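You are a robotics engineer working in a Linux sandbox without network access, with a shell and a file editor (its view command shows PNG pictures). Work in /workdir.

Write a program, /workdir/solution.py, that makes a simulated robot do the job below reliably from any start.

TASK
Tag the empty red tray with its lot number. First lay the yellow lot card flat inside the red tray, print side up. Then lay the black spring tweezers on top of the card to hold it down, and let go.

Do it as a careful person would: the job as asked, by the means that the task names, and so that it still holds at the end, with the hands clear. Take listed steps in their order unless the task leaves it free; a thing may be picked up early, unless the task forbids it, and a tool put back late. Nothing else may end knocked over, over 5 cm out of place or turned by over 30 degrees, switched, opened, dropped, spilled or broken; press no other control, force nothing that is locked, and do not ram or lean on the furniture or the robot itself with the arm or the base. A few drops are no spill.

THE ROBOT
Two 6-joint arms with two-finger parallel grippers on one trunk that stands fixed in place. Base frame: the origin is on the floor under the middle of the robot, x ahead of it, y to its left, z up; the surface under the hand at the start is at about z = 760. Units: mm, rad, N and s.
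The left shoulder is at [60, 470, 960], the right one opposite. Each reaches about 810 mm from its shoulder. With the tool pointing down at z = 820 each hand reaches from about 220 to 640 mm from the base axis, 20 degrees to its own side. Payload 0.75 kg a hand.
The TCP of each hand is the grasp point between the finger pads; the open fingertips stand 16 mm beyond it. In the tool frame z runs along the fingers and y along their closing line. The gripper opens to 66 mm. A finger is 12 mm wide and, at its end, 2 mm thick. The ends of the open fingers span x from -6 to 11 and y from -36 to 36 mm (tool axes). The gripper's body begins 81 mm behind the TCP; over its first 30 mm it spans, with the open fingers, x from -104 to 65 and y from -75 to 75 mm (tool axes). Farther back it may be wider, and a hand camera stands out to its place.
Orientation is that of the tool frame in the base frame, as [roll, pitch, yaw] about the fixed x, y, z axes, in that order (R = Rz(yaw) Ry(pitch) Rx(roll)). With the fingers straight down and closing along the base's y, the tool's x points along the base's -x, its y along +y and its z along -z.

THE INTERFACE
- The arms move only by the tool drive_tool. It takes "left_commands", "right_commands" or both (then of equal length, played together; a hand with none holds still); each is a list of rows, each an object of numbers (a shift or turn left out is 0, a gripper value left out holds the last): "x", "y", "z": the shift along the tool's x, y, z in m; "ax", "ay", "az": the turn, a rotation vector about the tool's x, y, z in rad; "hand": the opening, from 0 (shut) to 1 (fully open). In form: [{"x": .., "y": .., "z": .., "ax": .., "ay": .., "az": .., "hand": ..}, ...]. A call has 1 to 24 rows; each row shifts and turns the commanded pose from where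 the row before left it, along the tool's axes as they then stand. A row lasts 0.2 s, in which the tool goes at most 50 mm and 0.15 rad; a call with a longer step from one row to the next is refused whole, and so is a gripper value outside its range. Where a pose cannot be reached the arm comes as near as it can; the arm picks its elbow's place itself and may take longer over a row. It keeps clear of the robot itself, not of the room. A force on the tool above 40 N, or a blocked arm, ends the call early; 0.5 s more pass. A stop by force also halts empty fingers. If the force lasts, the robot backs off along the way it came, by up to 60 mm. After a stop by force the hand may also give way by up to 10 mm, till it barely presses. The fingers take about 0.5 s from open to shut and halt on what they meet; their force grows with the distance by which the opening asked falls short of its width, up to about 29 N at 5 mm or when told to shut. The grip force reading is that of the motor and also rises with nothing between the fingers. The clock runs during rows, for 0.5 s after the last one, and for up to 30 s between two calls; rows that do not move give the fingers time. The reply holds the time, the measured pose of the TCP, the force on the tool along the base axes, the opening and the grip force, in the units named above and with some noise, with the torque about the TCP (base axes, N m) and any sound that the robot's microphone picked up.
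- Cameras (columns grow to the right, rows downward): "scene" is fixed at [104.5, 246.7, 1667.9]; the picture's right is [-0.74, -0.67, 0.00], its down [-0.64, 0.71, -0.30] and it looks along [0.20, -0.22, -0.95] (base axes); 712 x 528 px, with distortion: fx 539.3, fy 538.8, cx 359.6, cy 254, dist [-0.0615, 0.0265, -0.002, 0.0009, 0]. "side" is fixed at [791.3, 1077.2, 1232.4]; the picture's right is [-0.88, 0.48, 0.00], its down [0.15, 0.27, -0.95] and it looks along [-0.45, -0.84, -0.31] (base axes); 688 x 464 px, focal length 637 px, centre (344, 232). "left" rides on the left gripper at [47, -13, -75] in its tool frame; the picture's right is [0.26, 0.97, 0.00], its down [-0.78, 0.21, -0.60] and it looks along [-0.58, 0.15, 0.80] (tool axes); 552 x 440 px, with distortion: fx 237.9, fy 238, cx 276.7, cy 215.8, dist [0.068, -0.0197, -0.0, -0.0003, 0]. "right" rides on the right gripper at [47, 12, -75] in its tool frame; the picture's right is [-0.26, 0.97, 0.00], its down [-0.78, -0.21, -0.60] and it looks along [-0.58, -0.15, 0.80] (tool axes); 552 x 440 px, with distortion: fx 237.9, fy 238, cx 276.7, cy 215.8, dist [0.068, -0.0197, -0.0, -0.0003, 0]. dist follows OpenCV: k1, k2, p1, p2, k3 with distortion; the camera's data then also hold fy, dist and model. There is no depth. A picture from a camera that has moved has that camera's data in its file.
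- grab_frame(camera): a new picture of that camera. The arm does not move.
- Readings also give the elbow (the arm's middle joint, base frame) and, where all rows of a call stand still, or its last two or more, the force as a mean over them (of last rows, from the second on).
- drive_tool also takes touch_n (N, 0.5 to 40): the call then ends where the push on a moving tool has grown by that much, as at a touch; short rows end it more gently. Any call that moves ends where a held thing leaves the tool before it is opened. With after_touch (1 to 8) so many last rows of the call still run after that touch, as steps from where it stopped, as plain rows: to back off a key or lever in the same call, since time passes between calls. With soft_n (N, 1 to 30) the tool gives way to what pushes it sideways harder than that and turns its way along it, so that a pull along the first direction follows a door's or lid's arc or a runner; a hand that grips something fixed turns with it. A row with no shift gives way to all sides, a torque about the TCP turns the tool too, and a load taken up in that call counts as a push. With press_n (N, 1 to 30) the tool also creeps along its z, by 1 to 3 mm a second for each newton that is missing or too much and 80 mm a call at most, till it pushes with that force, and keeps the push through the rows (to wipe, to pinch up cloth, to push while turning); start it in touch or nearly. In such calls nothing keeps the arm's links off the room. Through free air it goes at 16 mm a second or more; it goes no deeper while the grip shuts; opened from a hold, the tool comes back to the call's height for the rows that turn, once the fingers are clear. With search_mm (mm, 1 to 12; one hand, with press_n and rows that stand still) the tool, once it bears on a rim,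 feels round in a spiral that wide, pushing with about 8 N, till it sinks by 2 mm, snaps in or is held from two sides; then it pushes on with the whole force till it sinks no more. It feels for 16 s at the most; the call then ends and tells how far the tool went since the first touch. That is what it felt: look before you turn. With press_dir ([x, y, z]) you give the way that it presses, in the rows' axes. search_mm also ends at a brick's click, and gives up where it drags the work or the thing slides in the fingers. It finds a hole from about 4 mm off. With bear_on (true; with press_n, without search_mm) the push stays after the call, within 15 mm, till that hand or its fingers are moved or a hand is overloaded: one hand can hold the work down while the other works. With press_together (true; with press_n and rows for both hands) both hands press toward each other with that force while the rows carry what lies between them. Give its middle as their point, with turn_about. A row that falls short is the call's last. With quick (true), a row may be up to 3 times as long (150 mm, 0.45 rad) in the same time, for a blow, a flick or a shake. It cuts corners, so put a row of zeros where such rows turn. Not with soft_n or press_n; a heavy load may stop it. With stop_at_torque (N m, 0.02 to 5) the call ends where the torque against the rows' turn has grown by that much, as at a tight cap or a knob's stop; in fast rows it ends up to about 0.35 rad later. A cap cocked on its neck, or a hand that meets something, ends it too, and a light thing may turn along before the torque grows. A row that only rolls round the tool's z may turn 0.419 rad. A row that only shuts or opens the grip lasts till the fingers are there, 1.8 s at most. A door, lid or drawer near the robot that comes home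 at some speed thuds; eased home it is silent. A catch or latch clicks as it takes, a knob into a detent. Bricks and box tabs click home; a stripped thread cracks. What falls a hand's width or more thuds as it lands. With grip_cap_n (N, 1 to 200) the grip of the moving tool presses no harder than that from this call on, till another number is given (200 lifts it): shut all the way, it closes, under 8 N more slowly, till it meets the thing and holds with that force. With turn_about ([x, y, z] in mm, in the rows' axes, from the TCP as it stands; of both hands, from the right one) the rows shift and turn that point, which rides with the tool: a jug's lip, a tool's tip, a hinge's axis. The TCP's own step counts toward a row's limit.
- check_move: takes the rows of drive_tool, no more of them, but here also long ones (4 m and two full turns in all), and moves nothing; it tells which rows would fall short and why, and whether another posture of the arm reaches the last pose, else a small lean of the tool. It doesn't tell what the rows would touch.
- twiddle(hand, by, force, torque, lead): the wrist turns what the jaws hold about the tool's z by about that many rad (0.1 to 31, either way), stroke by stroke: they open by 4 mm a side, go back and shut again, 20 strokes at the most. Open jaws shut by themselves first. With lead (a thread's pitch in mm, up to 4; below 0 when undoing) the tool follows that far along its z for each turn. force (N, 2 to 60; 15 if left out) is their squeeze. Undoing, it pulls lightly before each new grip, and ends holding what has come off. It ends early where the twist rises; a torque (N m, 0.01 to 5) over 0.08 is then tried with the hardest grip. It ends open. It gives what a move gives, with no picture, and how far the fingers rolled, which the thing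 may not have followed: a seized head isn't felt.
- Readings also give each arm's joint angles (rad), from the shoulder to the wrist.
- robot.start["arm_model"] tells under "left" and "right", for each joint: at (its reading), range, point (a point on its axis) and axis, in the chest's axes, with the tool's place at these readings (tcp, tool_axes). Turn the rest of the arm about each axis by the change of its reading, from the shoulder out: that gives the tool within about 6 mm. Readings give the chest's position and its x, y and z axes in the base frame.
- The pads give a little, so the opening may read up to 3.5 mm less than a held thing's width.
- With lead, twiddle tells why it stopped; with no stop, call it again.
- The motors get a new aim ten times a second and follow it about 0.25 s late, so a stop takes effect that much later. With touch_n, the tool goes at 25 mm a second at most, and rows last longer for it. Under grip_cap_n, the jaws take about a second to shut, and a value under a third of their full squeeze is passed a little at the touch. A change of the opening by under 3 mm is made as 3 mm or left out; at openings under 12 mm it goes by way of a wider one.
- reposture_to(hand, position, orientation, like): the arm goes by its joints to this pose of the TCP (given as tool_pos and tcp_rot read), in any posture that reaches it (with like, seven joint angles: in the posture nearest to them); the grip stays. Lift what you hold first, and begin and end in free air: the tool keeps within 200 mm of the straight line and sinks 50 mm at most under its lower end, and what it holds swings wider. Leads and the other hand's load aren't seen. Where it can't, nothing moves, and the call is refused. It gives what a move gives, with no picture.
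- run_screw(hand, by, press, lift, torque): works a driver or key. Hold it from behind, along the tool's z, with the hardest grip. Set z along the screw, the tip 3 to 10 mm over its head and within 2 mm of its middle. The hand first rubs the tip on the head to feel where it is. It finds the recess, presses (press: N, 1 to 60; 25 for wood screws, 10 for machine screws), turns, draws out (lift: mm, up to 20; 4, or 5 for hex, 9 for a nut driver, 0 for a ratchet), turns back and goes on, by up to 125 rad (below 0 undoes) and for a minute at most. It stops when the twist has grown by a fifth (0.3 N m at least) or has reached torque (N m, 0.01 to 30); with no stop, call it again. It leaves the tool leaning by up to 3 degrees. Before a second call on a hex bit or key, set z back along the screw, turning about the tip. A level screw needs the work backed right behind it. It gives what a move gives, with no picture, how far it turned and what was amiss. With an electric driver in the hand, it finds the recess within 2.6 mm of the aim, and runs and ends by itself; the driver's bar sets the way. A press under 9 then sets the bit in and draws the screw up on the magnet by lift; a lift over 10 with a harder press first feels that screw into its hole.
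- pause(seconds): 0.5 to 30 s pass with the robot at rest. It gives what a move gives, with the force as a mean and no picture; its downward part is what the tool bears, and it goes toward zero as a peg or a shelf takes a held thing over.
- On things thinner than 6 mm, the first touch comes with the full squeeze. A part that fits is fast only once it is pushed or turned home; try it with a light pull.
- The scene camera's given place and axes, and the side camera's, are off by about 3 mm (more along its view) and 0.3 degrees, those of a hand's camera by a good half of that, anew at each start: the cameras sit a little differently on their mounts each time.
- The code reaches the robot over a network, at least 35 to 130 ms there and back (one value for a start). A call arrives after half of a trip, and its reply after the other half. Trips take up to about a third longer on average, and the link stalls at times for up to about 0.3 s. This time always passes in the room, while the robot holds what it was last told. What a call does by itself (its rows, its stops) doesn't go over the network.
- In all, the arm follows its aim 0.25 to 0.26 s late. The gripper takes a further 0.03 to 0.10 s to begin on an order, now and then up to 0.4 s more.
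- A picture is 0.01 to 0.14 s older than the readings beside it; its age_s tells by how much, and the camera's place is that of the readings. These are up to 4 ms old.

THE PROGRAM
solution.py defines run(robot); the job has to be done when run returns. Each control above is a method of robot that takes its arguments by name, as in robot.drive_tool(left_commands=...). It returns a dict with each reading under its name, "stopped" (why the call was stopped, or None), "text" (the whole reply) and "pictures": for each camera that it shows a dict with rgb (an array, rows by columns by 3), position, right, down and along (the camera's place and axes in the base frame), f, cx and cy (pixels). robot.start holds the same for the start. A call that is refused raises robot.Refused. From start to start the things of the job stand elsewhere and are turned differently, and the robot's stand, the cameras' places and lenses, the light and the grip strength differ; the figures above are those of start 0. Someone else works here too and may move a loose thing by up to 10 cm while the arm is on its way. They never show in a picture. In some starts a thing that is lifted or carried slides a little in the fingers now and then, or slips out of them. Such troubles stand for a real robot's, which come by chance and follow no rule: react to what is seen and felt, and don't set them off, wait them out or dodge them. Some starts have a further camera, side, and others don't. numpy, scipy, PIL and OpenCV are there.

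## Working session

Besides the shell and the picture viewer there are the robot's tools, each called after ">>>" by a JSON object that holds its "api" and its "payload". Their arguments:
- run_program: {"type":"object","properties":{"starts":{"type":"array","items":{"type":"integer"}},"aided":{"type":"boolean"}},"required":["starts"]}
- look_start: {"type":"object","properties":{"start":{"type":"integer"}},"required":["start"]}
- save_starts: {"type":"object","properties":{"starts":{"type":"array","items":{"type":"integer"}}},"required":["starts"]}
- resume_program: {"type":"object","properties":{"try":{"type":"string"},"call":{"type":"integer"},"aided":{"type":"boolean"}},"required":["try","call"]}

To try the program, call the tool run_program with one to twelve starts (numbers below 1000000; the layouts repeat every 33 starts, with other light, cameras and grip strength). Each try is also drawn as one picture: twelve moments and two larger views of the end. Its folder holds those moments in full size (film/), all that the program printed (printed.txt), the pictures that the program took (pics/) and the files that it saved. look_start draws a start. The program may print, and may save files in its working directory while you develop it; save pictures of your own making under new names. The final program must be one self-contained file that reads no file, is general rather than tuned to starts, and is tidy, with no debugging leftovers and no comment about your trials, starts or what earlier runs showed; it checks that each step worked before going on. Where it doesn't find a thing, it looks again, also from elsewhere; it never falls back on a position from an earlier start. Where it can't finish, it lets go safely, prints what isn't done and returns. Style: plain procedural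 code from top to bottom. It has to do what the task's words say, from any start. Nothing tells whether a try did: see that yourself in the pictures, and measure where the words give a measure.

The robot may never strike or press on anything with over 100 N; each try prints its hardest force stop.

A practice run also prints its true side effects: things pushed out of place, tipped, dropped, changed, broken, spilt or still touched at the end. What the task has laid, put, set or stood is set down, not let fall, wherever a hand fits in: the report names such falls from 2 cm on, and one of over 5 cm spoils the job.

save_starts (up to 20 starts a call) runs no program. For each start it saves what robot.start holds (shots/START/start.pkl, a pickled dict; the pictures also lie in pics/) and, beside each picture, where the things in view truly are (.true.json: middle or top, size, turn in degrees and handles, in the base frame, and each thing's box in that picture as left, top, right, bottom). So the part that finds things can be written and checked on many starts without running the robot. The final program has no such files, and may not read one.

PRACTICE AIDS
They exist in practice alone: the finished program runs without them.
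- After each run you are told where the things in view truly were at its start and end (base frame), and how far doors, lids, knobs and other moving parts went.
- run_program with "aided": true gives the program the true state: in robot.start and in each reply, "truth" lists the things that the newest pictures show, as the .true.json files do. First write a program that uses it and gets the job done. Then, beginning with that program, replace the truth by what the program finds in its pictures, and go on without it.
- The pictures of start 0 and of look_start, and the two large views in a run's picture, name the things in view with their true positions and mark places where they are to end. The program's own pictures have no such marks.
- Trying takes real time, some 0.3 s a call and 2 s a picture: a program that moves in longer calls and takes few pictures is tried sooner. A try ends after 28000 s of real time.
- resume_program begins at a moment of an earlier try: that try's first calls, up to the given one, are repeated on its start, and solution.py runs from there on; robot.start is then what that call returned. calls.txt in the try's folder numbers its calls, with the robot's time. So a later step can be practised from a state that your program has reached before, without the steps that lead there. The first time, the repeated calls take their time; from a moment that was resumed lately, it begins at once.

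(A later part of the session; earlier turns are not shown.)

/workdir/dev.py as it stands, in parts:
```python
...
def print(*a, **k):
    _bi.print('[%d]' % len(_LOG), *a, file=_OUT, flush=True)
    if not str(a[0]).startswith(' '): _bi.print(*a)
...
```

```bash
cd /workdir; ls; wc -l parts/*; cat parts/10_head.py parts/20_motion.py
```

```text
base.py
colstat.py
dev.py
exp.py
kin.py
lib.py
lst.py
mont.py
mov.py
parts
pics
runs
seq.py
shots
solution.py
start0
t1.py
t2.py
t3.py
t4.py
t4b.py
t5.py
v
vis.py
   86 parts/10_head.py
  136 parts/20_motion.py
  300 parts/30_vision.py
  522 total
"""Lay the yellow lot card in the red tray, then lay the tweezers on the card.

Lengths are in mm, angles in rad, places in the base frame. A pose is a pair
(position, rotation matrix).
"""
import cv2
import numpy as np
from scipy import ndimage

HANDS = ("left", "right")
UP = np.array([0.0, 0.0, 1.0])
FINGERS_DOWN = np.diag([-1.0, 1.0, -1.0])
FULL_OPENING = 66.0
TIP = 16.0                      # the fingertips stand this far beyond the TCP

BENCH_Z = 760.0
CARD = np.array([127.0, 76.0])
BOX = np.array([215.0, 122.0, 66.0])
TRAY = np.array([210.0, 200.0, 40.0])
TRAY_WALL = 4.0

JOINTS = [0, 1, 3, 4, 5, 6]     # the readings that belong to real joints
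# How far each joint's aim must lead it to move it down (row 0) or up (row 1):
# over a long way, and at the least to start a small correction.
LEAD = np.array([[-3, -27, -11, -5, -5, -4], [3, 13, 8, 5, 3, 4]]) / 1000.0
LEAST_LEAD = np.array([[-1, -24, -6], [1, 10, 2]]) / 1000.0


# ------------------------------------------------------------------ geometry

def turn(vector):
    return cv2.Rodrigues(np.asarray(vector, float).reshape(3, 1))[0]


def turn_vector(rotation):
    return cv2.Rodrigues(np.ascontiguousarray(rotation))[0].ravel()


def about_z(angle):
    return turn([0.0, 0.0, angle])


def heading(vector):
    return float(np.arctan2(vector[1], vector[0]))


def level_dir(angle):
    return np.array([np.cos(angle), np.sin(angle), 0.0])


def wrap(angle, period=2 * np.pi):
    return (angle + period / 2) % period - period / 2


def difference(start, end):
    """Shift and turn, along the base axes, that take one pose to another."""
    return np.r_[end[0] - start[0], turn_vector(end[1] @ start[1].T)]


def displaced(pose, change):
    return pose[0] + change[:3], turn(change[3:]) @ pose[1]


def raised(pose, height):
    return pose[0] + UP * height, pose[1]


def between(start, end, step, step_turn=0.1):
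    change = difference(start, end)
    count = max(1, int(np.ceil(max(np.linalg.norm(change[:3]) / step,
                                   np.linalg.norm(change[3:]) / step_turn))))
    return [displaced(start, change * k / count) for k in range(1, count + 1)]


def from_above(yaw, pitch=0.0, roll=0.0):
    """Fingers down and closing across `yaw`; `pitch` points them ahead along it."""
    return about_z(yaw) @ turn([roll, 0, 0]) @ turn([0, -pitch, 0]) @ FINGERS_DOWN


def from_side(hand, azimuth, slope):
    """Fingers one above the other, pointing along `azimuth` and `slope` downward.

    The hand is rolled so that its camera is on the upper side."""
    side = 1.0 if hand == "left" else -1.0
    return from_above(azimuth + side * np.pi / 2, roll=side * (slope - np.pi / 2))


# ---------------------------------------------------------------- arm motion

def new_state(robot):
    state = {"robot": robot, "reading": robot.start}
    state["aim"] = {hand: tool_pose(state, hand) for hand in HANDS}
    return state


def tool_pose(state, hand):
    roll, pitch, yaw = state["reading"][hand + "_tcp_rot"]
    rotation = about_z(yaw) @ turn([0, pitch, 0]) @ turn([roll, 0, 0])
    return np.array(state["reading"][hand + "_tool_pos"], float), rotation


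def joint_angles(state, hand):
    return np.array(state["reading"][hand + "_joint angles"], float)[JOINTS]


def arm_model(state, hand, key):
    return np.array(state["robot"].start["arm_model"][hand][key], float)


def shoulder(state, hand):
    return arm_model(state, hand, "point")[1] + state["robot"].start["chest position"]


def forward(state, hand, angles):
    """The tool's pose at these joint angles, and its Jacobian."""
    axes = arm_model(state, hand, "axis")[JOINTS]
    points = arm_model(state, hand, "point")[JOINTS]
    changes = angles - arm_model(state, hand, "at")[JOINTS]
    rotation, shift = np.eye(3), np.array(state["robot"].start["chest position"], float)
    for k in range(6):
        own = turn(axes[k] * changes[k])
        pivot = shift + rotation @ points[k]
        axes[k] = rotation @ axes[k]
        rotation = rotation @ own
        shift = pivot - rotation @ points[k]
        points[k] = pivot
    position = shift + rotation @ arm_model(state, hand, "tcp")
    jacobian = np.vstack([np.cross(axes, position - points).T, axes.T])
    return (position, rotation @ arm_model(state, hand, "tool_axes").T), jacobian


def inverse(state, hand, pose, angles):
    """Joint angles near `angles` that give the pose, and the Jacobian; None if out of reach."""
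    limits = arm_model(state, hand, "range")[JOINTS]
    for _ in range(25):
        reached, jacobian = forward(state, hand, angles)
        error = difference(reached, pose)
        if np.linalg.norm(error[:3]) < 0.02 and np.linalg.norm(error[3:]) < 5e-4:
            return angles, jacobian
        step = np.linalg.lstsq(jacobian, error, rcond=1e-7)[0]
        step *= min(1.0, 0.4 / (np.abs(step).max() + 1e-9))
        angles = np.clip(angles + step, limits[:, 0] + 0.03, limits[:, 1] - 0.03)
    return None


def drive(state, hand, aims, opening=None, **options):
    """Send the tool's aim through these poses. Returns why it stopped early, or None."""
    poses = [state["aim"][hand]]
    for aim in aims:
        poses += between(poses[-1], aim, 48.0, 0.145)
    rows = []
    for before, after in zip(poses, poses[1:]):
        change = difference(before, after)
        values = np.r_[before[1].T @ change[:3] / 1000.0, before[1].T @ change[3:]]
        rows.append(dict(zip(("x", "y", "z", "ax", "ay", "az"), map(float, values))))
        if opening is not None:
            rows[-1]["hand"] = float(opening / FULL_OPENING)
    for first in range(0, len(rows), 24):
        reply = state["robot"].drive_tool(**{hand + "_commands": rows[first:first + 24]}, **options)
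        state["reading"] = reply
        if reply["stopped"] or "out of reach" in reply["text"]:
            state["aim"][hand] = tool_pose(state, hand)
            print("STOP", reply["stopped"], [k for k in reply if "out of" in k])  #DEV
            return reply["stopped"] or "out of reach"
    state["aim"][hand] = poses[-1]
    return None


def follow(state, hand, targets, step=25.0, opening=None, **options):
    """Move along straight lines through the targets, with each joint's aim leading it
    by what its friction holds back. Returns why it stopped early, or None."""
    poses = [tool_pose(state, hand)]
    for target in targets:
        poses += between(poses[-1], target, step)
    angles = joint_angles(state, hand)
    angles, jacobian = inverse(state, hand, poses[0], angles) or (angles, forward(state, hand, angles)[1])
    lead = np.linalg.lstsq(jacobian, difference(poses[0], state["aim"][hand]), rcond=None)[0]
    lead = np.clip(lead, *LEAD)
    aims = []
    for pose in poses[1:]:
        solution = inverse(state, hand, pose, angles)
        if solution is None:
            raise Setback("a pose is out of reach")
        change = solution[0] - angles
        lead = np.clip(lead + 12 * change, *LEAD)
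        if not aims:
            aims.append(displaced(poses[0], jacobian @ lead))
        angles, jacobian = solution
        aims.append(displaced(pose, jacobian @ lead))
    return drive(state, hand, aims + aims[-1:], opening, **options)


def correct(state, hand, position, tolerance):
    """Nudge the three big joints until the TCP reads `position`. Returns what is missing."""
    for count in range(7):
        pose = tool_pose(state, hand)
        missing = position - pose[0]
        print("   correct", count, position, -missing, state["reading"][hand + "_wrist_force"])  #DEV
        if np.linalg.norm(missing) < tolerance or count == 6 or np.linalg.norm(missing) > 20:
            break
        jacobian = forward(state, hand, joint_angles(state, hand))[1]
        change = np.linalg.solve(jacobian[:3, :3], missing)
        lag = np.linalg.lstsq(jacobian, difference(pose, state["aim"][hand]), rcond=None)[0][:3]
        lead = np.where(change > 0, np.maximum(lag, LEAST_LEAD[1]), np.minimum(lag, LEAST_LEAD[0]))
        wanted = np.abs(change) * np.linalg.norm(jacobian[:3, :3], axis=0) > tolerance / 2
        push = np.where(wanted, lead - lag + 0.85 * change, 0.0)
        drive(state, hand, [displaced(state["aim"][hand], jacobian[:, :3] @ push)] * 2)
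    return float(np.linalg.norm(missing))


def settle(state, hand, target, tolerance=2.0, step=20.0, opening=None):
    follow(state, hand, [target], step, opening)
    return correct(state, hand, target[0], tolerance)


def set_opening(state, hand, opening, **options):
    drive(state, hand, [state["aim"][hand]] * 2, opening, **options)


class Setback(Exception):
    pass
```

```bash
cd /workdir; cat parts/30_vision.py
```

```text
# ------------------------------------------------------------------ pictures

def look(state, camera):
    return prepared(state["robot"].grab_frame(camera=camera)["pictures"][camera])


def prepared(picture):
    """A picture with its camera's matrices and its colour masks."""
    rgb = cv2.GaussianBlur(picture["rgb"].astype(np.float32), (0, 0), 0.7)
    red, green, blue = np.moveaxis(rgb, 2, 0)
    value = rgb.max(2)
    saturation = (value - rgb.min(2)) / (value + 6.0)
    view = {
        "place": np.array(picture["position"], float),
        "axes": np.array([picture["right"], picture["down"], picture["along"]], float),
        "matrix": np.array([[picture["f"], 0, picture["cx"]],
                            [0, picture.get("fy", picture["f"]), picture["cy"]], [0, 0, 1.0]]),
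        "dist": np.array(picture.get("dist", np.zeros(5)), float),
        "yellow": ((np.minimum(red, green) - blue > 0.27 * value + 4) & (value > 60)
                   & (np.abs(red - green) < 0.28 * value)),
        "red": (red - np.maximum(green, blue) > 0.22 * value + 4) & (np.abs(green - blue) < 0.25 * value),
        "teal": (np.minimum(green, blue) - red > 0.33 * value) & (green > 0.72 * blue),
        "black": np.clip((0.55 - saturation) / 0.25, 0, 1) * np.clip((140.0 - value) / 30.0, 0, 1),
        "value": value,
    }
    view["robot"] = ndimage.binary_opening((value < 85) & (saturation < 0.3), iterations=2)
    return view


def ideal(view, points):
    """Where points lie in an undistorted picture of focal length 1."""
    local = (np.atleast_2d(points) - view["place"]) @ view["axes"].T
    return local[:, :2] / np.maximum(local[:, 2:], 1.0)


def pixels(view, points):
    x, y = np.clip(ideal(view, points), -2.0, 2.0).T
    k1, k2, p1, p2, _ = view["dist"]
    square = x * x + y * y
    bounded = np.minimum(square, 2.5)
    gain = 1 + k1 * bounded + k2 * bounded ** 2
    bent = np.c_[x * gain + 2 * p1 * x * y + p2 * (square + 2 * x * x),
                 y * gain + p1 * (square + 2 * y * y) + 2 * p2 * x * y]
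    return bent * np.diag(view["matrix"])[:2] + view["matrix"][:2, 2]


def undistorted(view, spots):
    spots = np.asarray(spots, float).reshape(-1, 1, 2)
    return cv2.undistortPoints(spots, view["matrix"], view["dist"]).reshape(-1, 2)


def on_level(view, spots, z):
    """Where the rays through these pixels meet the height z."""
    rays = np.c_[undistorted(view, spots), np.ones(len(spots))] @ view["axes"]
    return view["place"] + rays * ((z - view["place"][2]) / np.minimum(rays[:, 2], -0.02))[:, None]


def sample(view, layer, points, outside=0.0):
    spots = pixels(view, points)
    return ndimage.map_coordinates(layer.astype(np.float32), spots.T[::-1], order=1, cval=outside)


def placed(pose, shape):
    return pose[0] + shape @ pose[1].T


def slab(size, bottom, top, radius=0.0):
    """Corners of a flat block about the origin; `radius` rounds its upright edges."""
    corners = []
    for quarter, signs in enumerate([(1, 1), (-1, 1), (-1, -1), (1, -1)]):
        for angle in np.linspace(0, np.pi / 2, 4 if radius else 1) + quarter * np.pi / 2:
            corners.append(signs * (size[:2] / 2 - radius) + radius * level_dir(angle)[:2])
    return np.array([[x, y, z] for z in (bottom, top) for x, y in corners])


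def tweezers_shape():
    """The black part of both legs. The origin is under the middle, x runs to the points."""
    widths = [(-61, 7.0), (-59, 8.2), (-47, 8.4), (-15, 10.0), (5, 10.0), (20, 8.6), (37, 5.2)]
    return np.array([[x, side * width / 2, z] for x, width in widths for side in (-1, 1)
                     for z in (0.0, 2.5 + 0.185 * max(0, x + 47))])


CARD_SHAPE = slab(CARD, 0.0, 2.0)
BOX_SHAPE = slab(BOX, 0.0, BOX[2])
TRAY_SHAPE = slab(TRAY, 0.0, TRAY[2], 9.0)
TWEEZERS_SHAPE = tweezers_shape()


def outline(view, mask, hidden):
    """Undistorted points on a mask's outer edge, save those beside what may hide it."""
    fine = cv2.resize(cv2.GaussianBlur(mask.astype(np.float32), (0, 0), 0.8), None, fx=3, fy=3)
    contours = cv2.findContours((fine > 0.5).astype(np.uint8), cv2.RETR_EXTERNAL, cv2.CHAIN_APPROX_NONE)[0]
    if not contours:
        return np.zeros((0, 2))
    spots = (np.vstack([contour[:, 0] for contour in contours])[::3] - 1) / 3.0
    unsure = ndimage.binary_dilation(hidden, iterations=3)
    unsure[:3] = unsure[-3:] = unsure[:, :3] = unsure[:, -3:] = True
    columns, rows = np.clip(np.rint(spots).astype(int), 0, np.array(mask.shape[::-1]) - 1).T
    spots = spots[~unsure[rows, columns]]
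    return undistorted(view, spots) if len(spots) else spots


def outside_hull(corners, points):
    """How far points lie outside the convex hull of the corners (below 0: inside)."""
    hull = corners[cv2.convexHull(corners.astype(np.float32), returnPoints=False)[:, 0]]
    edges = np.roll(hull, -1, 0) - hull
    normals = np.c_[edges[:, 1], -edges[:, 0]] / (np.linalg.norm(edges, axis=1)[:, None] + 1e-12)
    return (points @ normals.T - (hull * normals).sum(1)).max(1)


def fit(view, points, shape, guess, spread, coarse=8.0):
    """The pose near `guess` in which a convex shape has this outline, and the share of the
    outline that it explains. `spread` tells how far each of the six freedoms may stray.
    The outline may lie a little inside or outside the true edge, as blur and glare make it."""
    if len(points) < 30:
        return guess, 0.0
    spread = np.r_[spread, 0.15]
    free = np.flatnonzero(spread)

    def misfit(amounts):
        change = amounts * spread
        corners = ideal(view, placed(displaced(guess, change[:6]), shape))
        return outside_hull(corners, points) * view["matrix"][0, 0] - change[6]

    amounts = np.zeros(7)
    for scale in np.r_[np.geomspace(coarse, 0.8, 10), [0.8] * 6]:
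        errors = misfit(amounts)
        slopes = np.array([misfit(amounts + 1e-3 * np.eye(7)[k]) - errors for k in free]).T / 1e-3
        weights = 200.0 / len(points) / (1 + (errors / scale) ** 2)
        step = np.linalg.solve(slopes.T @ (slopes * weights[:, None]) + np.eye(len(free)),
                               slopes.T @ (errors * weights) + amounts[free])
        amounts[free] -= step / max(1.0, np.abs(step).max())
    return displaced(guess, (amounts * spread)[:6]), float(np.mean(np.abs(misfit(amounts)) < 1.3))


def patches(mask, least):
    """The connected parts of a mask with at least so many pixels, largest first."""
    labels, _ = ndimage.label(mask)
    sizes = np.bincount(labels.ravel())[1:]
    return [labels == k + 1 for k in np.argsort(-sizes)[:8] if sizes[k] >= least]


def footprint(view, mask, z):
    """Middle, long-axis heading and sides of the rectangle round a mask at height z."""
    points = on_level(view, np.argwhere(mask & ~ndimage.binary_erosion(mask))[:, ::-1], z)
    middle, sides, angle = cv2.minAreaRect(points[:, :2].astype(np.float32))
    return np.r_[middle, z], np.radians(angle + (0 if sides[0] > sides[1] else 90)), sorted(sides)[::-1]


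def within(view, pose, shape, margin):
    """Mask of the picture where a shape would be seen, grown by `margin` pixels."""
    mask = np.zeros(view["value"].shape, np.uint8)
    cv2.fillConvexPoly(mask, cv2.convexHull(np.rint(pixels(view, placed(pose, shape))).astype(np.int32)), 1)
    return cv2.distanceTransform(1 - mask, cv2.DIST_L2, 3) <= margin


def in_work_area(point):
    return 180 < point[0] < 690 and abs(point[1]) < 640


# ------------------------------------------------------------ finding things

def find_tray(view):
    for mask in patches(view["red"], 1500):
        middle, yaw, sides = footprint(view, mask, BENCH_Z + TRAY[2] / 2)
        if not (in_work_area(middle) and 170 < sides[0] < 280 and sides[1] > 110):
            continue
        middle[2] = BENCH_Z
        points = outline(view, mask, view["robot"] | view["yellow"])
        fits = [fit(view, points, TRAY_SHAPE, (middle, about_z(yaw + extra)), [40, 40, 4, 0, 0, 0.5])
                for extra in (0, np.pi / 2)]
        pose, share = max(fits, key=lambda found: found[1])
        if share > 0.6:
            return np.r_[pose[0][:2], BENCH_Z], pose[1]
    return None


def refit_tray(view, guess):
    """The tray near a known pose, from whatever part of it is in sight."""
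    mask = view["red"] & within(view, guess, TRAY_SHAPE, 25)
    points = outline(view, mask, view["robot"] | view["yellow"] | (view["black"] > 0.8))
    return fit(view, points, TRAY_SHAPE, guess, [20, 20, 0, 0, 0, 0.2], 4.0)


def find_card(view):
    """The card's pose with its height and tilt free, or None."""
    for mask in patches(ndimage.binary_closing(view["yellow"], iterations=2), 400):
        middle, yaw, sides = footprint(view, mask, BENCH_Z + BOX[2] / 2)
        if not (in_work_area(middle) and 70 < sides[0] < 160 and 35 < sides[1] < 100):
            continue
        points = outline(view, mask, view["robot"])
        pose, share = fit(view, points, CARD_SHAPE, (middle, about_z(yaw)), [30, 30, 40, 0.05, 0.05, 0.4])
        if share > 0.7:
            return pose, points
    return None


def refit_card(view, guess, spread):
    mask = ndimage.binary_closing(view["yellow"], iterations=2) & within(view, guess, CARD_SHAPE, 45)
    parts = patches(mask, 150)
    if not parts:
        return guess, 0.0
    return fit(view, outline(view, parts[0], view["robot"]), CARD_SHAPE, guess, spread)


def box_mask(view):
    return ~(view["teal"] | view["red"] | view["robot"]) & (view["value"] > 45)


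def refit_box(view, guess, spread):
    band = within(view, guess, BOX_SHAPE, view["matrix"][0, 0] * 14 / np.linalg.norm(guess[0] - view["place"]))
    mask = ndimage.binary_opening(box_mask(view), iterations=1)
    parts = patches(mask & band, 500)
    if not parts:
        return guess, 0.0
    points = outline(view, parts[0], view["robot"] | view["yellow"] | (mask & ~band))
    return fit(view, points, BOX_SHAPE, guess, spread, 3.0)


def top_view(view, layer, middle, half, z, grid, outside=0.0):
    """A layer of the picture as seen from above on the level z; rows run along x."""
    xs, ys = (middle[k] + np.arange(-half[k], half[k] + 0.1, grid) for k in range(2))
    points = np.stack(np.broadcast_arrays(xs[:, None], ys[None, :], z), -1)
    return sample(view, layer, points.reshape(-1, 3), outside).reshape(len(xs), len(ys)), points


def turned_grid(reach, grid, yaw):
    offsets = np.arange(-reach, reach + 0.1, grid)
    x, y = offsets[:, None], offsets[None, :]
    return x * np.cos(yaw) + y * np.sin(yaw), y * np.cos(yaw) - x * np.sin(yaw)


def mean_over(layer, region):
    return cv2.filter2D(layer, -1, region.astype(np.float32) / region.sum(), borderType=cv2.BORDER_REPLICATE)


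def find_box(view, card):
    """The box under the card: the block that best fills the pale patch round it."""
    top = BENCH_Z + BOX[2]
    pale, points = top_view(view, box_mask(view), card[0], (240, 240), top, 4.0)
    near = np.linalg.norm(points - card[0], axis=2) < 125
    best = (0.0, None)
    for yaw in np.radians(np.arange(0, 180, 4)):
        along, across = turned_grid(152, 4.0, yaw)
        beyond = np.maximum(np.abs(along) - BOX[0] / 2, np.abs(across) - BOX[1] / 2)
        score = (mean_over(pale, beyond < 0) - 0.7 * mean_over(pale, (beyond > 0) & (beyond < 24))) * near
        spot = np.unravel_index(np.argmax(score), score.shape)
        if score[spot] > best[0]:
            best = (score[spot], (points[spot] - UP * BOX[2], about_z(yaw)))
    if best[0] < 0.4:
        return None
    pose = best[1]
    for _ in range(3):
        pose, share = refit_box(view, pose, [15, 15, 0, 0, 0, 0.15])
    return pose if share > 0.5 else None


def find_tweezers(view, middle, half, z):
    """Poses of what looks like the tweezers within `half` of `middle`, the best first."""
    black, points = top_view(view, view["black"], middle, np.add(half, 80), z + 5, 2.0)
    scores = []
    for yaw in np.radians(np.arange(0, 180, 5)):
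        along, across = turned_grid(78, 2.0, yaw)
        core = [mean_over(black, (np.abs(along - shift) < 22) & (np.abs(across) < 2.5)) for shift in (-22, 22)]
        flanks = [mean_over(black, (np.abs(along) < 44) & (np.abs(across - shift) < 2)) for shift in (-13, 13)]
        ends = [mean_over(black, (np.abs(along - shift) < 8) & (np.abs(across) < 2.5)) for shift in (-66, 66)]
        scores.append(np.minimum(*core) - np.maximum(*flanks) - 0.2 * np.add(*ends) - 0.3 * np.minimum(*ends))
    score, turns = np.max(scores, 0), np.argmax(scores, 0)
    score[(np.abs(points[..., :2] - middle[:2]) > half).any(2)] = 0
    found = []
    for _ in range(3):
        spot = np.unravel_index(np.argmax(score), score.shape)
        if score[spot] < 0.3:
            break
        pose, share = fit_tweezers(view, np.r_[points[spot][:2], z], np.radians(5 * turns[spot]))
        print("   tweezers?", points[spot], 5 * turns[spot], "score %.2f share %.2f" % (score[spot], share))  #DEV
        if share > 0.5:
            found.append((score[spot] + share, pose))
        score[np.linalg.norm(points - points[spot], axis=2) < 45] = 0
    return [pose for _, pose in sorted(found, key=lambda item: -item[0])]


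def fit_tweezers(view, middle, yaw):
    """Fit the tweezers, both ways round, to the black bar about `middle`."""
    band = within(view, (middle, about_z(yaw)), slab(np.array([130.0, 18.0]), 0.0, 16.0), 1)
    black = view["black"] > 0.5
    parts = patches(black & band, 60)
    if not parts:
        return None, 0.0
    points = outline(view, parts[0], black & ~band)
    fits = []
    for way in (yaw, yaw + np.pi):
        guess = (middle + 12 * level_dir(way), about_z(way))
        pose, share = fit(view, points, TWEEZERS_SHAPE, guess, [10, 10, 2, 0, 0, 0.15], 3.0)
        tips = placed(pose, np.array([[x, 0, 2.5 + 0.185 * (x + 47)] for x in (42, 45, 48, 51)]))
        coloured = view["teal"] | view["red"] | view["yellow"]
        fits.append((share + 0.3 * (1 - sample(view, coloured, tips, 0.5).mean()), pose, share))
    return max(fits, key=lambda item: item[0])[1:]
```

```bash
cd /workdir; cat exp.py dev.py lib.py; cat seq.py mont.py; ls runs
```

```text
def run(robot):
    S=new_state(robot); h='left'
    T={t['name']:t for t in robot.start['truth'] if 'centre' in t}
    follow(S,'right',[(np.array([260,-600,1050.]),FINGERS_DOWN)],40)
    follow(S,'left',[(np.array([260,600,1050.]),FINGERS_DOWN)],40)
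    v=look(S,'scene'); c=find_card(v)[0]
    c=fit(v,find_card(v)[1],CARD_SHAPE,(np.r_[c[0][:2],826.],about_z(-np.pi/2)),[20,20,0,0,0,.2])[0]
    cp,cR=c
    R=from_side(h,-np.pi/2+(0.52 if cp[0]>500 else 0),np.radians(33)); W=36
    def target(cp,cR,back): return cp-cR[:,0]*63.5-(cR[:,1]*25 if cp[0]>500 else 0)-R@np.array([2,7,2.+back]),R
    follow(S,h,[raised(target(cp,cR,80),40)],35,W)
    for back in (40,22):
        settle(S,h,target(cp,cR,back)); look(S,'left')
    look(S,'scene')
    follow(S,h,[raised(target(cp,cR,80),60)],35,W)
    tw=find_tweezers(v,np.array([430,0,0.]),(210,560),760.)
    print('tw',[(t[0],heading(t[1][:,0])) for t in tw])
    p,Rt=tw[0]; a=heading(p-shoulder(S,h)); yaw=a+wrap(heading(Rt[:,0])-a,np.pi)
    g=p-Rt[:,0]*10
    follow(S,h,[(g+UP*170,from_above(yaw))],35,66)
    for dz in (85,45):
        settle(S,h,(g+UP*dz,from_above(yaw))); look(S,'left')
    follow(S,h,[(g+UP*170,from_above(yaw))],35,66)
    look(S,'scene')

# ---- development wrapper
import pickle as _pk, traceback as _tb
np.set_printoptions(precision=2, suppress=True, linewidth=170)
_LOG = []
import builtins as _bi
_OUT = open('trace.txt', 'w')
def print(*a, **k):
    _bi.print('[%d]' % len(_LOG), *a, file=_OUT, flush=True)
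    if not str(a[0]).startswith(' '): _bi.print(*a)
class _Rob:
    def __init__(s, r): s._r = r; s.start = r.start; s.Refused = r.Refused; s.last = r.start
    def __getattr__(s, n):
        f = getattr(s._r, n)
        def call(*a, **k):
            out = f(*a, **k)
            if 'left_tool_pos' in out: s.last = out
            _LOG.append(dict(call=n, args=k, r={x: y for x, y in out.items()}, last={x: y for x, y in s.last.items() if x not in ('text', 'pictures', 'truth')}))
            if n == 'drive_tool':
                snd = [l for l in out['text'].split('\n') if 'sound' in l or 'heard' in l]
                if snd: print('  SOUND', out['clock'], snd)
            return out
        return call
def _truth(tag=''):
    for t in _LOG[-1]['r'].get('truth', []):
        if 'centre' in t and ('route' in t['name'] or t['name'] == 'tweezers'): print('   truth', tag, len(_LOG), t['name'][-8:], t['centre'], t['yaw'], t['tilt'], t['foot_top_z'])
_run = run
def run(robot):
    try: _run(_Rob(robot))
    finally: _pk.dump(dict(start=robot.start, log=_LOG), open('log.pkl', 'wb'))
import pickle,json,glob,sys,time
for f in ('10_head','20_motion','30_vision'): exec(open(f'/workdir/parts/{f}.py').read())
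np.set_printoptions(precision=1,suppress=True,linewidth=170)
def truth(s):
    T={}
    for f in glob.glob(f'shots/{s}/pics/*.true.json'):
        for t in json.load(open(f))['things']:
            if 'centre' in t: T.setdefault(t['name'],t)
    return T
def err(pose,t,per=np.pi):
    if pose is None: return 'None'.ljust(26)
    return '%5.1f %5.1f %5.1f %6.1f '%(pose[0][0]-t['centre'][0],pose[0][1]-t['centre'][1],pose[0][2]-t['foot_top_z'][0],np.degrees(wrap(heading(pose[1][:,0])-np.radians(t['yaw']),per)))
import sys,glob,cv2,numpy as np
from mont import mont
d=sys.argv[1]; nums=[int(a) for a in sys.argv[4:]]
fs=[f for n in nums for f in glob.glob(f'{d}/pics/{n:03d}_*.png')]
ims=[]
for f in fs:
    im=cv2.imread(f)
    if 'side' in f: im=(255*(im/255.)**0.7).astype(np.uint8)
    ims.append(cv2.resize(im,(552,int(552*im.shape[0]/im.shape[1])),interpolation=cv2.INTER_AREA))
mont(ims,'v/a.png',int(sys.argv[2]),float(sys.argv[3]),labels=[f.split('/')[-1][:-4] for f in fs])
import sys,cv2,numpy as np
def mont(files,out,cols=3,scale=1.0,labels=None):
    ims=[cv2.imread(f) if isinstance(f,str) else f for f in files]
    h=max(i.shape[0] for i in ims); w=max(i.shape[1] for i in ims)
    rows=(len(ims)+cols-1)//cols
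    M=np.zeros((rows*h,cols*w,3),np.uint8)
    for k,i in enumerate(ims):
        i=i.copy()
        l=labels[k] if labels else (files[k][-28:] if isinstance(files[k],str) else '')
        cv2.putText(i,str(l),(5,18),0,0.55,(0,255,255),1,cv2.LINE_AA)
        M[k//cols*h:k//cols*h+i.shape[0],k%cols*w:k%cols*w+i.shape[1]]=i
    if scale!=1: M=cv2.resize(M,None,fx=scale,fy=scale,interpolation=cv2.INTER_AREA if scale<1 else cv2.INTER_CUBIC)
    cv2.imwrite(out,M)
if __name__=='__main__':
    mont(sys.argv[4:],sys.argv[1],int(sys.argv[2]),float(sys.argv[3]))
003_start1
004_start3
005_start15
006_start1
007_start1
008_start12
008_start16
008_start2
008_start21
008_start28
008_start4
008_start7
008_start8
```

```bash
cd /workdir; cat runs/008_start12/trace.txt; echo; cat runs/008_start4/trace.txt; ls runs/008_start12/pics; cat runs/008_start12/calls.txt | cut -c1-200
```

```text
[5]    correct 0 [423.35  17.77 854.75] [ 1.15  0.13 -1.35] [-10.8, 9.8, 4.6]
[7]    correct 0 [423.35   2.68 844.94] [ 0.45  0.12 -1.54] [-10.7, 10.2, 4.5]
[10]    tweezers? [496. 330. 765.] 80 score 0.72 share 1.00
[10]    tweezers? [348.  36. 765.] 10 score 0.49 share 0.70
[10]    tweezers? [458.  54. 765.] 10 score 0.44 share 0.38
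[10] tw [(array([497.38, 340.75, 759.3 ]), 1.3976664051688263), (array([364.77,  43.18, 760.84]), 0.15442606925784588)]
[12]    correct 0 [495.66 330.9  844.3 ] [-0.76 -0.1  -3.4 ] [4.8, -0.7, 6.2]
[13]    correct 1 [495.66 330.9  844.3 ] [-0.66 -0.   -2.5 ] [16.8, -5.4, -3.8]
[14]    correct 2 [495.66 330.9  844.3 ] [-0.36 -0.   -1.2 ] [10.2, -2.9, -6.2]
[16]    correct 0 [495.66 330.9  804.3 ] [ 1.84 -1.7  16.6 ] [-8.2, 2.5, 34.4]
[17] STOP stopped in row 2 (left hand): the force on the tool passed its limit at 46 N (the readings are from after the stop); the commanded pose is now the measured one []
[17]    correct 1 [495.66 330.9  804.3 ] [ 1.54 -2.1  17.2 ] [4.5, -0.8, 3.4]
[18]    correct 2 [495.66 330.9  804.3 ] [ 4.14 -2.3  16.8 ] [-25.9, 5.8, 18.0]
[19] STOP stopped in row 2 (left hand): the force on the tool passed its limit at 40 N (the readings are from after the stop); the commanded pose is now the measured one []
[19]    correct 3 [495.66 330.9  804.3 ] [ 3.94 -2.4  17.2 ] [1.0, -1.4, 2.0]
[20]    correct 4 [495.66 330.9  804.3 ] [ 5.84 -2.7  16.9 ] [-10.8, 1.3, 16.7]
[21]    correct 5 [495.66 330.9  804.3 ] [ 6.14 -2.6  16.9 ] [-18.6, 3.9, 29.6]
[22] STOP stopped in row 2 (left hand): the force on the tool passed its limit at 40 N (the readings are from after the stop); the commanded pose is now the measured one []
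[22]    correct 6 [495.66 330.9  804.3 ] [ 5.84 -2.8  17.2 ] [-2.7, 0.2, 2.7]

[5]    correct 0 [422.19  68.37 854.75] [ 2.61  0.23 -2.15] [-10.0, 7.7, 5.2]
[6]    correct 1 [422.19  68.37 854.75] [ 2.31 -1.07 -0.95] [9.6, -5.1, -7.5]
[7]    correct 2 [422.19  68.37 854.75] [ 1.41 -0.87 -0.35] [12.8, -8.2, -9.3]
[9]    correct 0 [422.19  53.27 844.94] [ 2.01  1.23 -2.54] [-10.4, 8.4, 5.8]
[10]    correct 1 [422.19  53.27 844.94] [ 1.01 -0.47 -2.24] [4.1, -2.2, -6.9]
[11]    correct 2 [422.19  53.27 844.94] [ 1.01 -0.67 -0.54] [13.9, -8.8, -9.1]
[14]    tweezers? [346. 410. 765.] 85 score 0.87 share 0.72
[14]    tweezers? [538. 354. 765.] 90 score 0.79 share 0.74
[14]    tweezers? [538. 248. 765.] 95 score 0.76 share 0.69
[14] tw [(array([342.89, 394.77, 760.34]), -1.7590246218954564), (array([537.69, 338.76, 760.68]), -1.5749311258336047), (array([538.55, 262.23, 760.9 ]), 1.6349018419961818)]
[16]    correct 0 [344.76 404.59 845.34] [-0.16  0.61 -0.74] [3.0, 0.9, 6.6]
[18]    correct 0 [344.76 404.59 805.34] [-0.66 -0.09  0.26] [2.7, 0.9, 7.3]
000_left.json
000_left.png
000_right.json
000_right.png
000_scene.json
000_scene.png
000_side.json
000_side.png
004_scene.json
004_scene.png
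008_left.json
008_left.png
010_left.json
010_left.png
011_scene.json
011_scene.png
018_left.json
018_left.png
028_left.json
028_left.png
030_scene.json
030_scene.png
1 3.8 s drive_tool
2 7.0 s drive_tool
3 7.1 s grab_frame
4 11.6 s drive_tool
5 13.4 s drive_tool
6 13.4 s grab_frame
7 14.6 s drive_tool
8 14.7 s grab_frame
9 14.8 s grab_frame
10 16.6 s drive_tool
11 23.2 s drive_tool
12 25.1 s drive_tool
13 26.1 s drive_tool
14 27.1 s drive_tool
15 27.1 s grab_frame
16 28.6 s drive_tool
17 29.5 s drive_tool
18 30.5 s drive_tool
19 31.5 s drive_tool
20 32.5 s drive_tool
21 33.4 s drive_tool
22 34.4 s drive_tool
23 34.4 s grab_frame
24 36.2 s drive_tool
25 36.3 s grab_frame
```

View /workdir/start0/pics/000_scene.png

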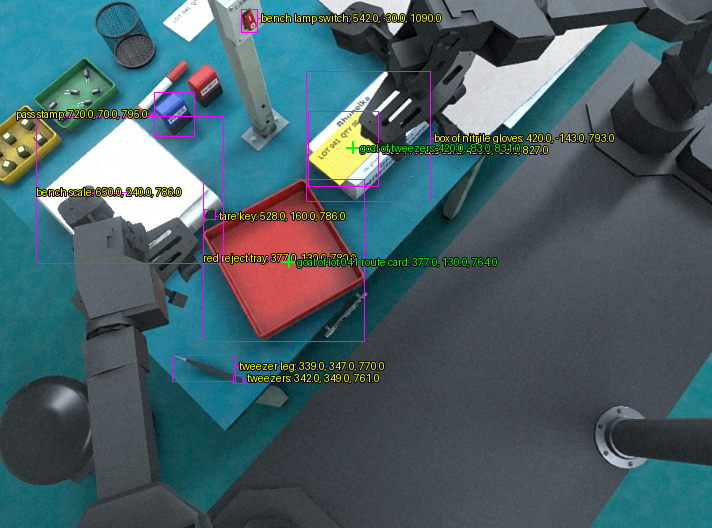

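```bash
cd /workdir; python3 seq.py runs/008_start12 2 1.1 4 18 28 30; python3 - <<'E'
import pickle
d=pickle.load(open('runs/008_start12/log.pkl','rb'))
for t in d['start']['truth']: print(t)
print(d['log'][15]['r']['text'])
E
```

```text
{'name': 'lot 041 route card', 'centre': [420.0, -83.0, 827.0], 'size': [127.0, 76.0, 2.0], 'yaw': -90.0, 'tilt': 0, 'foot_top_z': [826.0, 828.0]}
{'name': 'red reject tray', 'top': [386.0, 139.0, 764.0], 'size': [202.0, 192.0], 'yaw': 10.0}
{'name': 'tweezers', 'centre': [495.0, 338.0, 761.0], 'size': [122.0, 10.0, 2.0], 'yaw': 81.0, 'tilt': 0, 'foot_top_z': [760.0, 762.0]}
{'name': 'box of nitrile gloves', 'centre': [420.0, -143.0, 793.0], 'size': [215.0, 122.0, 66.0], 'yaw': -90.0, 'tilt': 0, 'foot_top_z': [760.0, 826.0]}
{'name': 'bench lamp switch', 'centre': [542.0, -30.0, 1090.0], 'handles': [[540.0, -30.0, 1099.0], [536.0, -30.0, 1083.0]], 'moves': 'turns', 'axis': [0.0, 1.0, 0.0], 'pivot': [542.0, -30.0, 1090.0], 'now': 12.0, 'shut_open': [-12.0, 12.0]}
{'name': 'red reject tray', 'centre': [386.0, 139.0, 780.0], 'size': [210.0, 200.0, 40.0], 'yaw': 10.0, 'tilt': 0, 'foot_top_z': [760.0, 800.0]}
{'name': 'tare key', 'centre': [528.0, 160.0, 786.0], 'handles': [[527.0, 160.0, 786.0]], 'moves': 'slides', 'axis': [1.0, 0.0, 0.0], 'now': -0.0, 'shut_open': [0.0, 2.0]}
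{'name': 'tweezer leg', 'centre': [495.0, 335.0, 770.0], 'moves': 'turns', 'axis': [0.99, -0.17, 0.0], 'pivot': [487.0, 292.0, 762.0], 'now': 10.6, 'shut_open': [11.0, 0.0]}
{'name': 'bench scale', 'centre': [650.0, 240.0, 786.0], 'size': [220.0, 240.0, 52.0], 'yaw': -90.0, 'tilt': 0, 'foot_top_z': [760.0, 812.0]}
{'name': 'circuit board panel', 'centre': [365.0, -385.0, 769.0], 'size': [160.0, 86.0, 18.0], 'yaw': 179.0, 'tilt': 0, 'foot_top_z': [760.0, 778.0]}
{'name': 'reject stamp', 'centre': [720.0, -10.0, 795.0], 'size': [54.0, 30.0, 70.0], 'yaw': -90.0, 'tilt': 0, 'foot_top_z': [760.0, 830.0]}
{'name': 'pass stamp', 'centre': [720.0, 70.0, 795.0], 'size': [54.0, 30.0, 70.0], 'yaw': -90.0, 'tilt': 0, 'foot_top_z': [760.0, 830.0]}
{'name': 'circuit board panel', 'centre': [540.0, -385.0, 769.0], 'size': [160.0, 86.0, 18.0], 'yaw': 180.0, 'tilt': 0, 'foot_top_z': [760.0, 778.0]}
clock: 28.6
left_tool_pos: [497.5, 329.2, 820.9]
left_tcp_rot: [3.129, 0.005, 1.405]
left_wrist_force: [-8.2, 2.5, 34.4]
left_torque: [0.24, -0.33, 0.22]
left_width: 61.6
left_gripper_force: 0.0
left_joint angles: [0.311, 0.546, 0.0, 1.607, 0.002, 0.977, -1.429]
left_elbow: [257.1, 406.9, 1185.1]
right_tool_pos: [262.2, -600.9, 1047.6]
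right_tcp_rot: [3.114, 0.009, -3.142]
right_wrist_force: [-2.2, 1.7, 0.0]
right_torque: [-0.06, -0.05, 0.0]
right_width: 65.9
right_gripper_force: 0.1
right_joint angles: [-0.597, -0.384, 0.0, 1.998, 0.028, 1.536, -0.6]
right_elbow: [12.9, -437.8, 1259.9]
left joints allow a turn about the tool's z of: [1.571, -4.363]
chest position: [-1.0, -0.2, 959.8]
chest axes: [[1.0, 0.0, 0.0011], [0.0, 1.0, 0.0002], [-0.0011, -0.0002, 1.0]]
```

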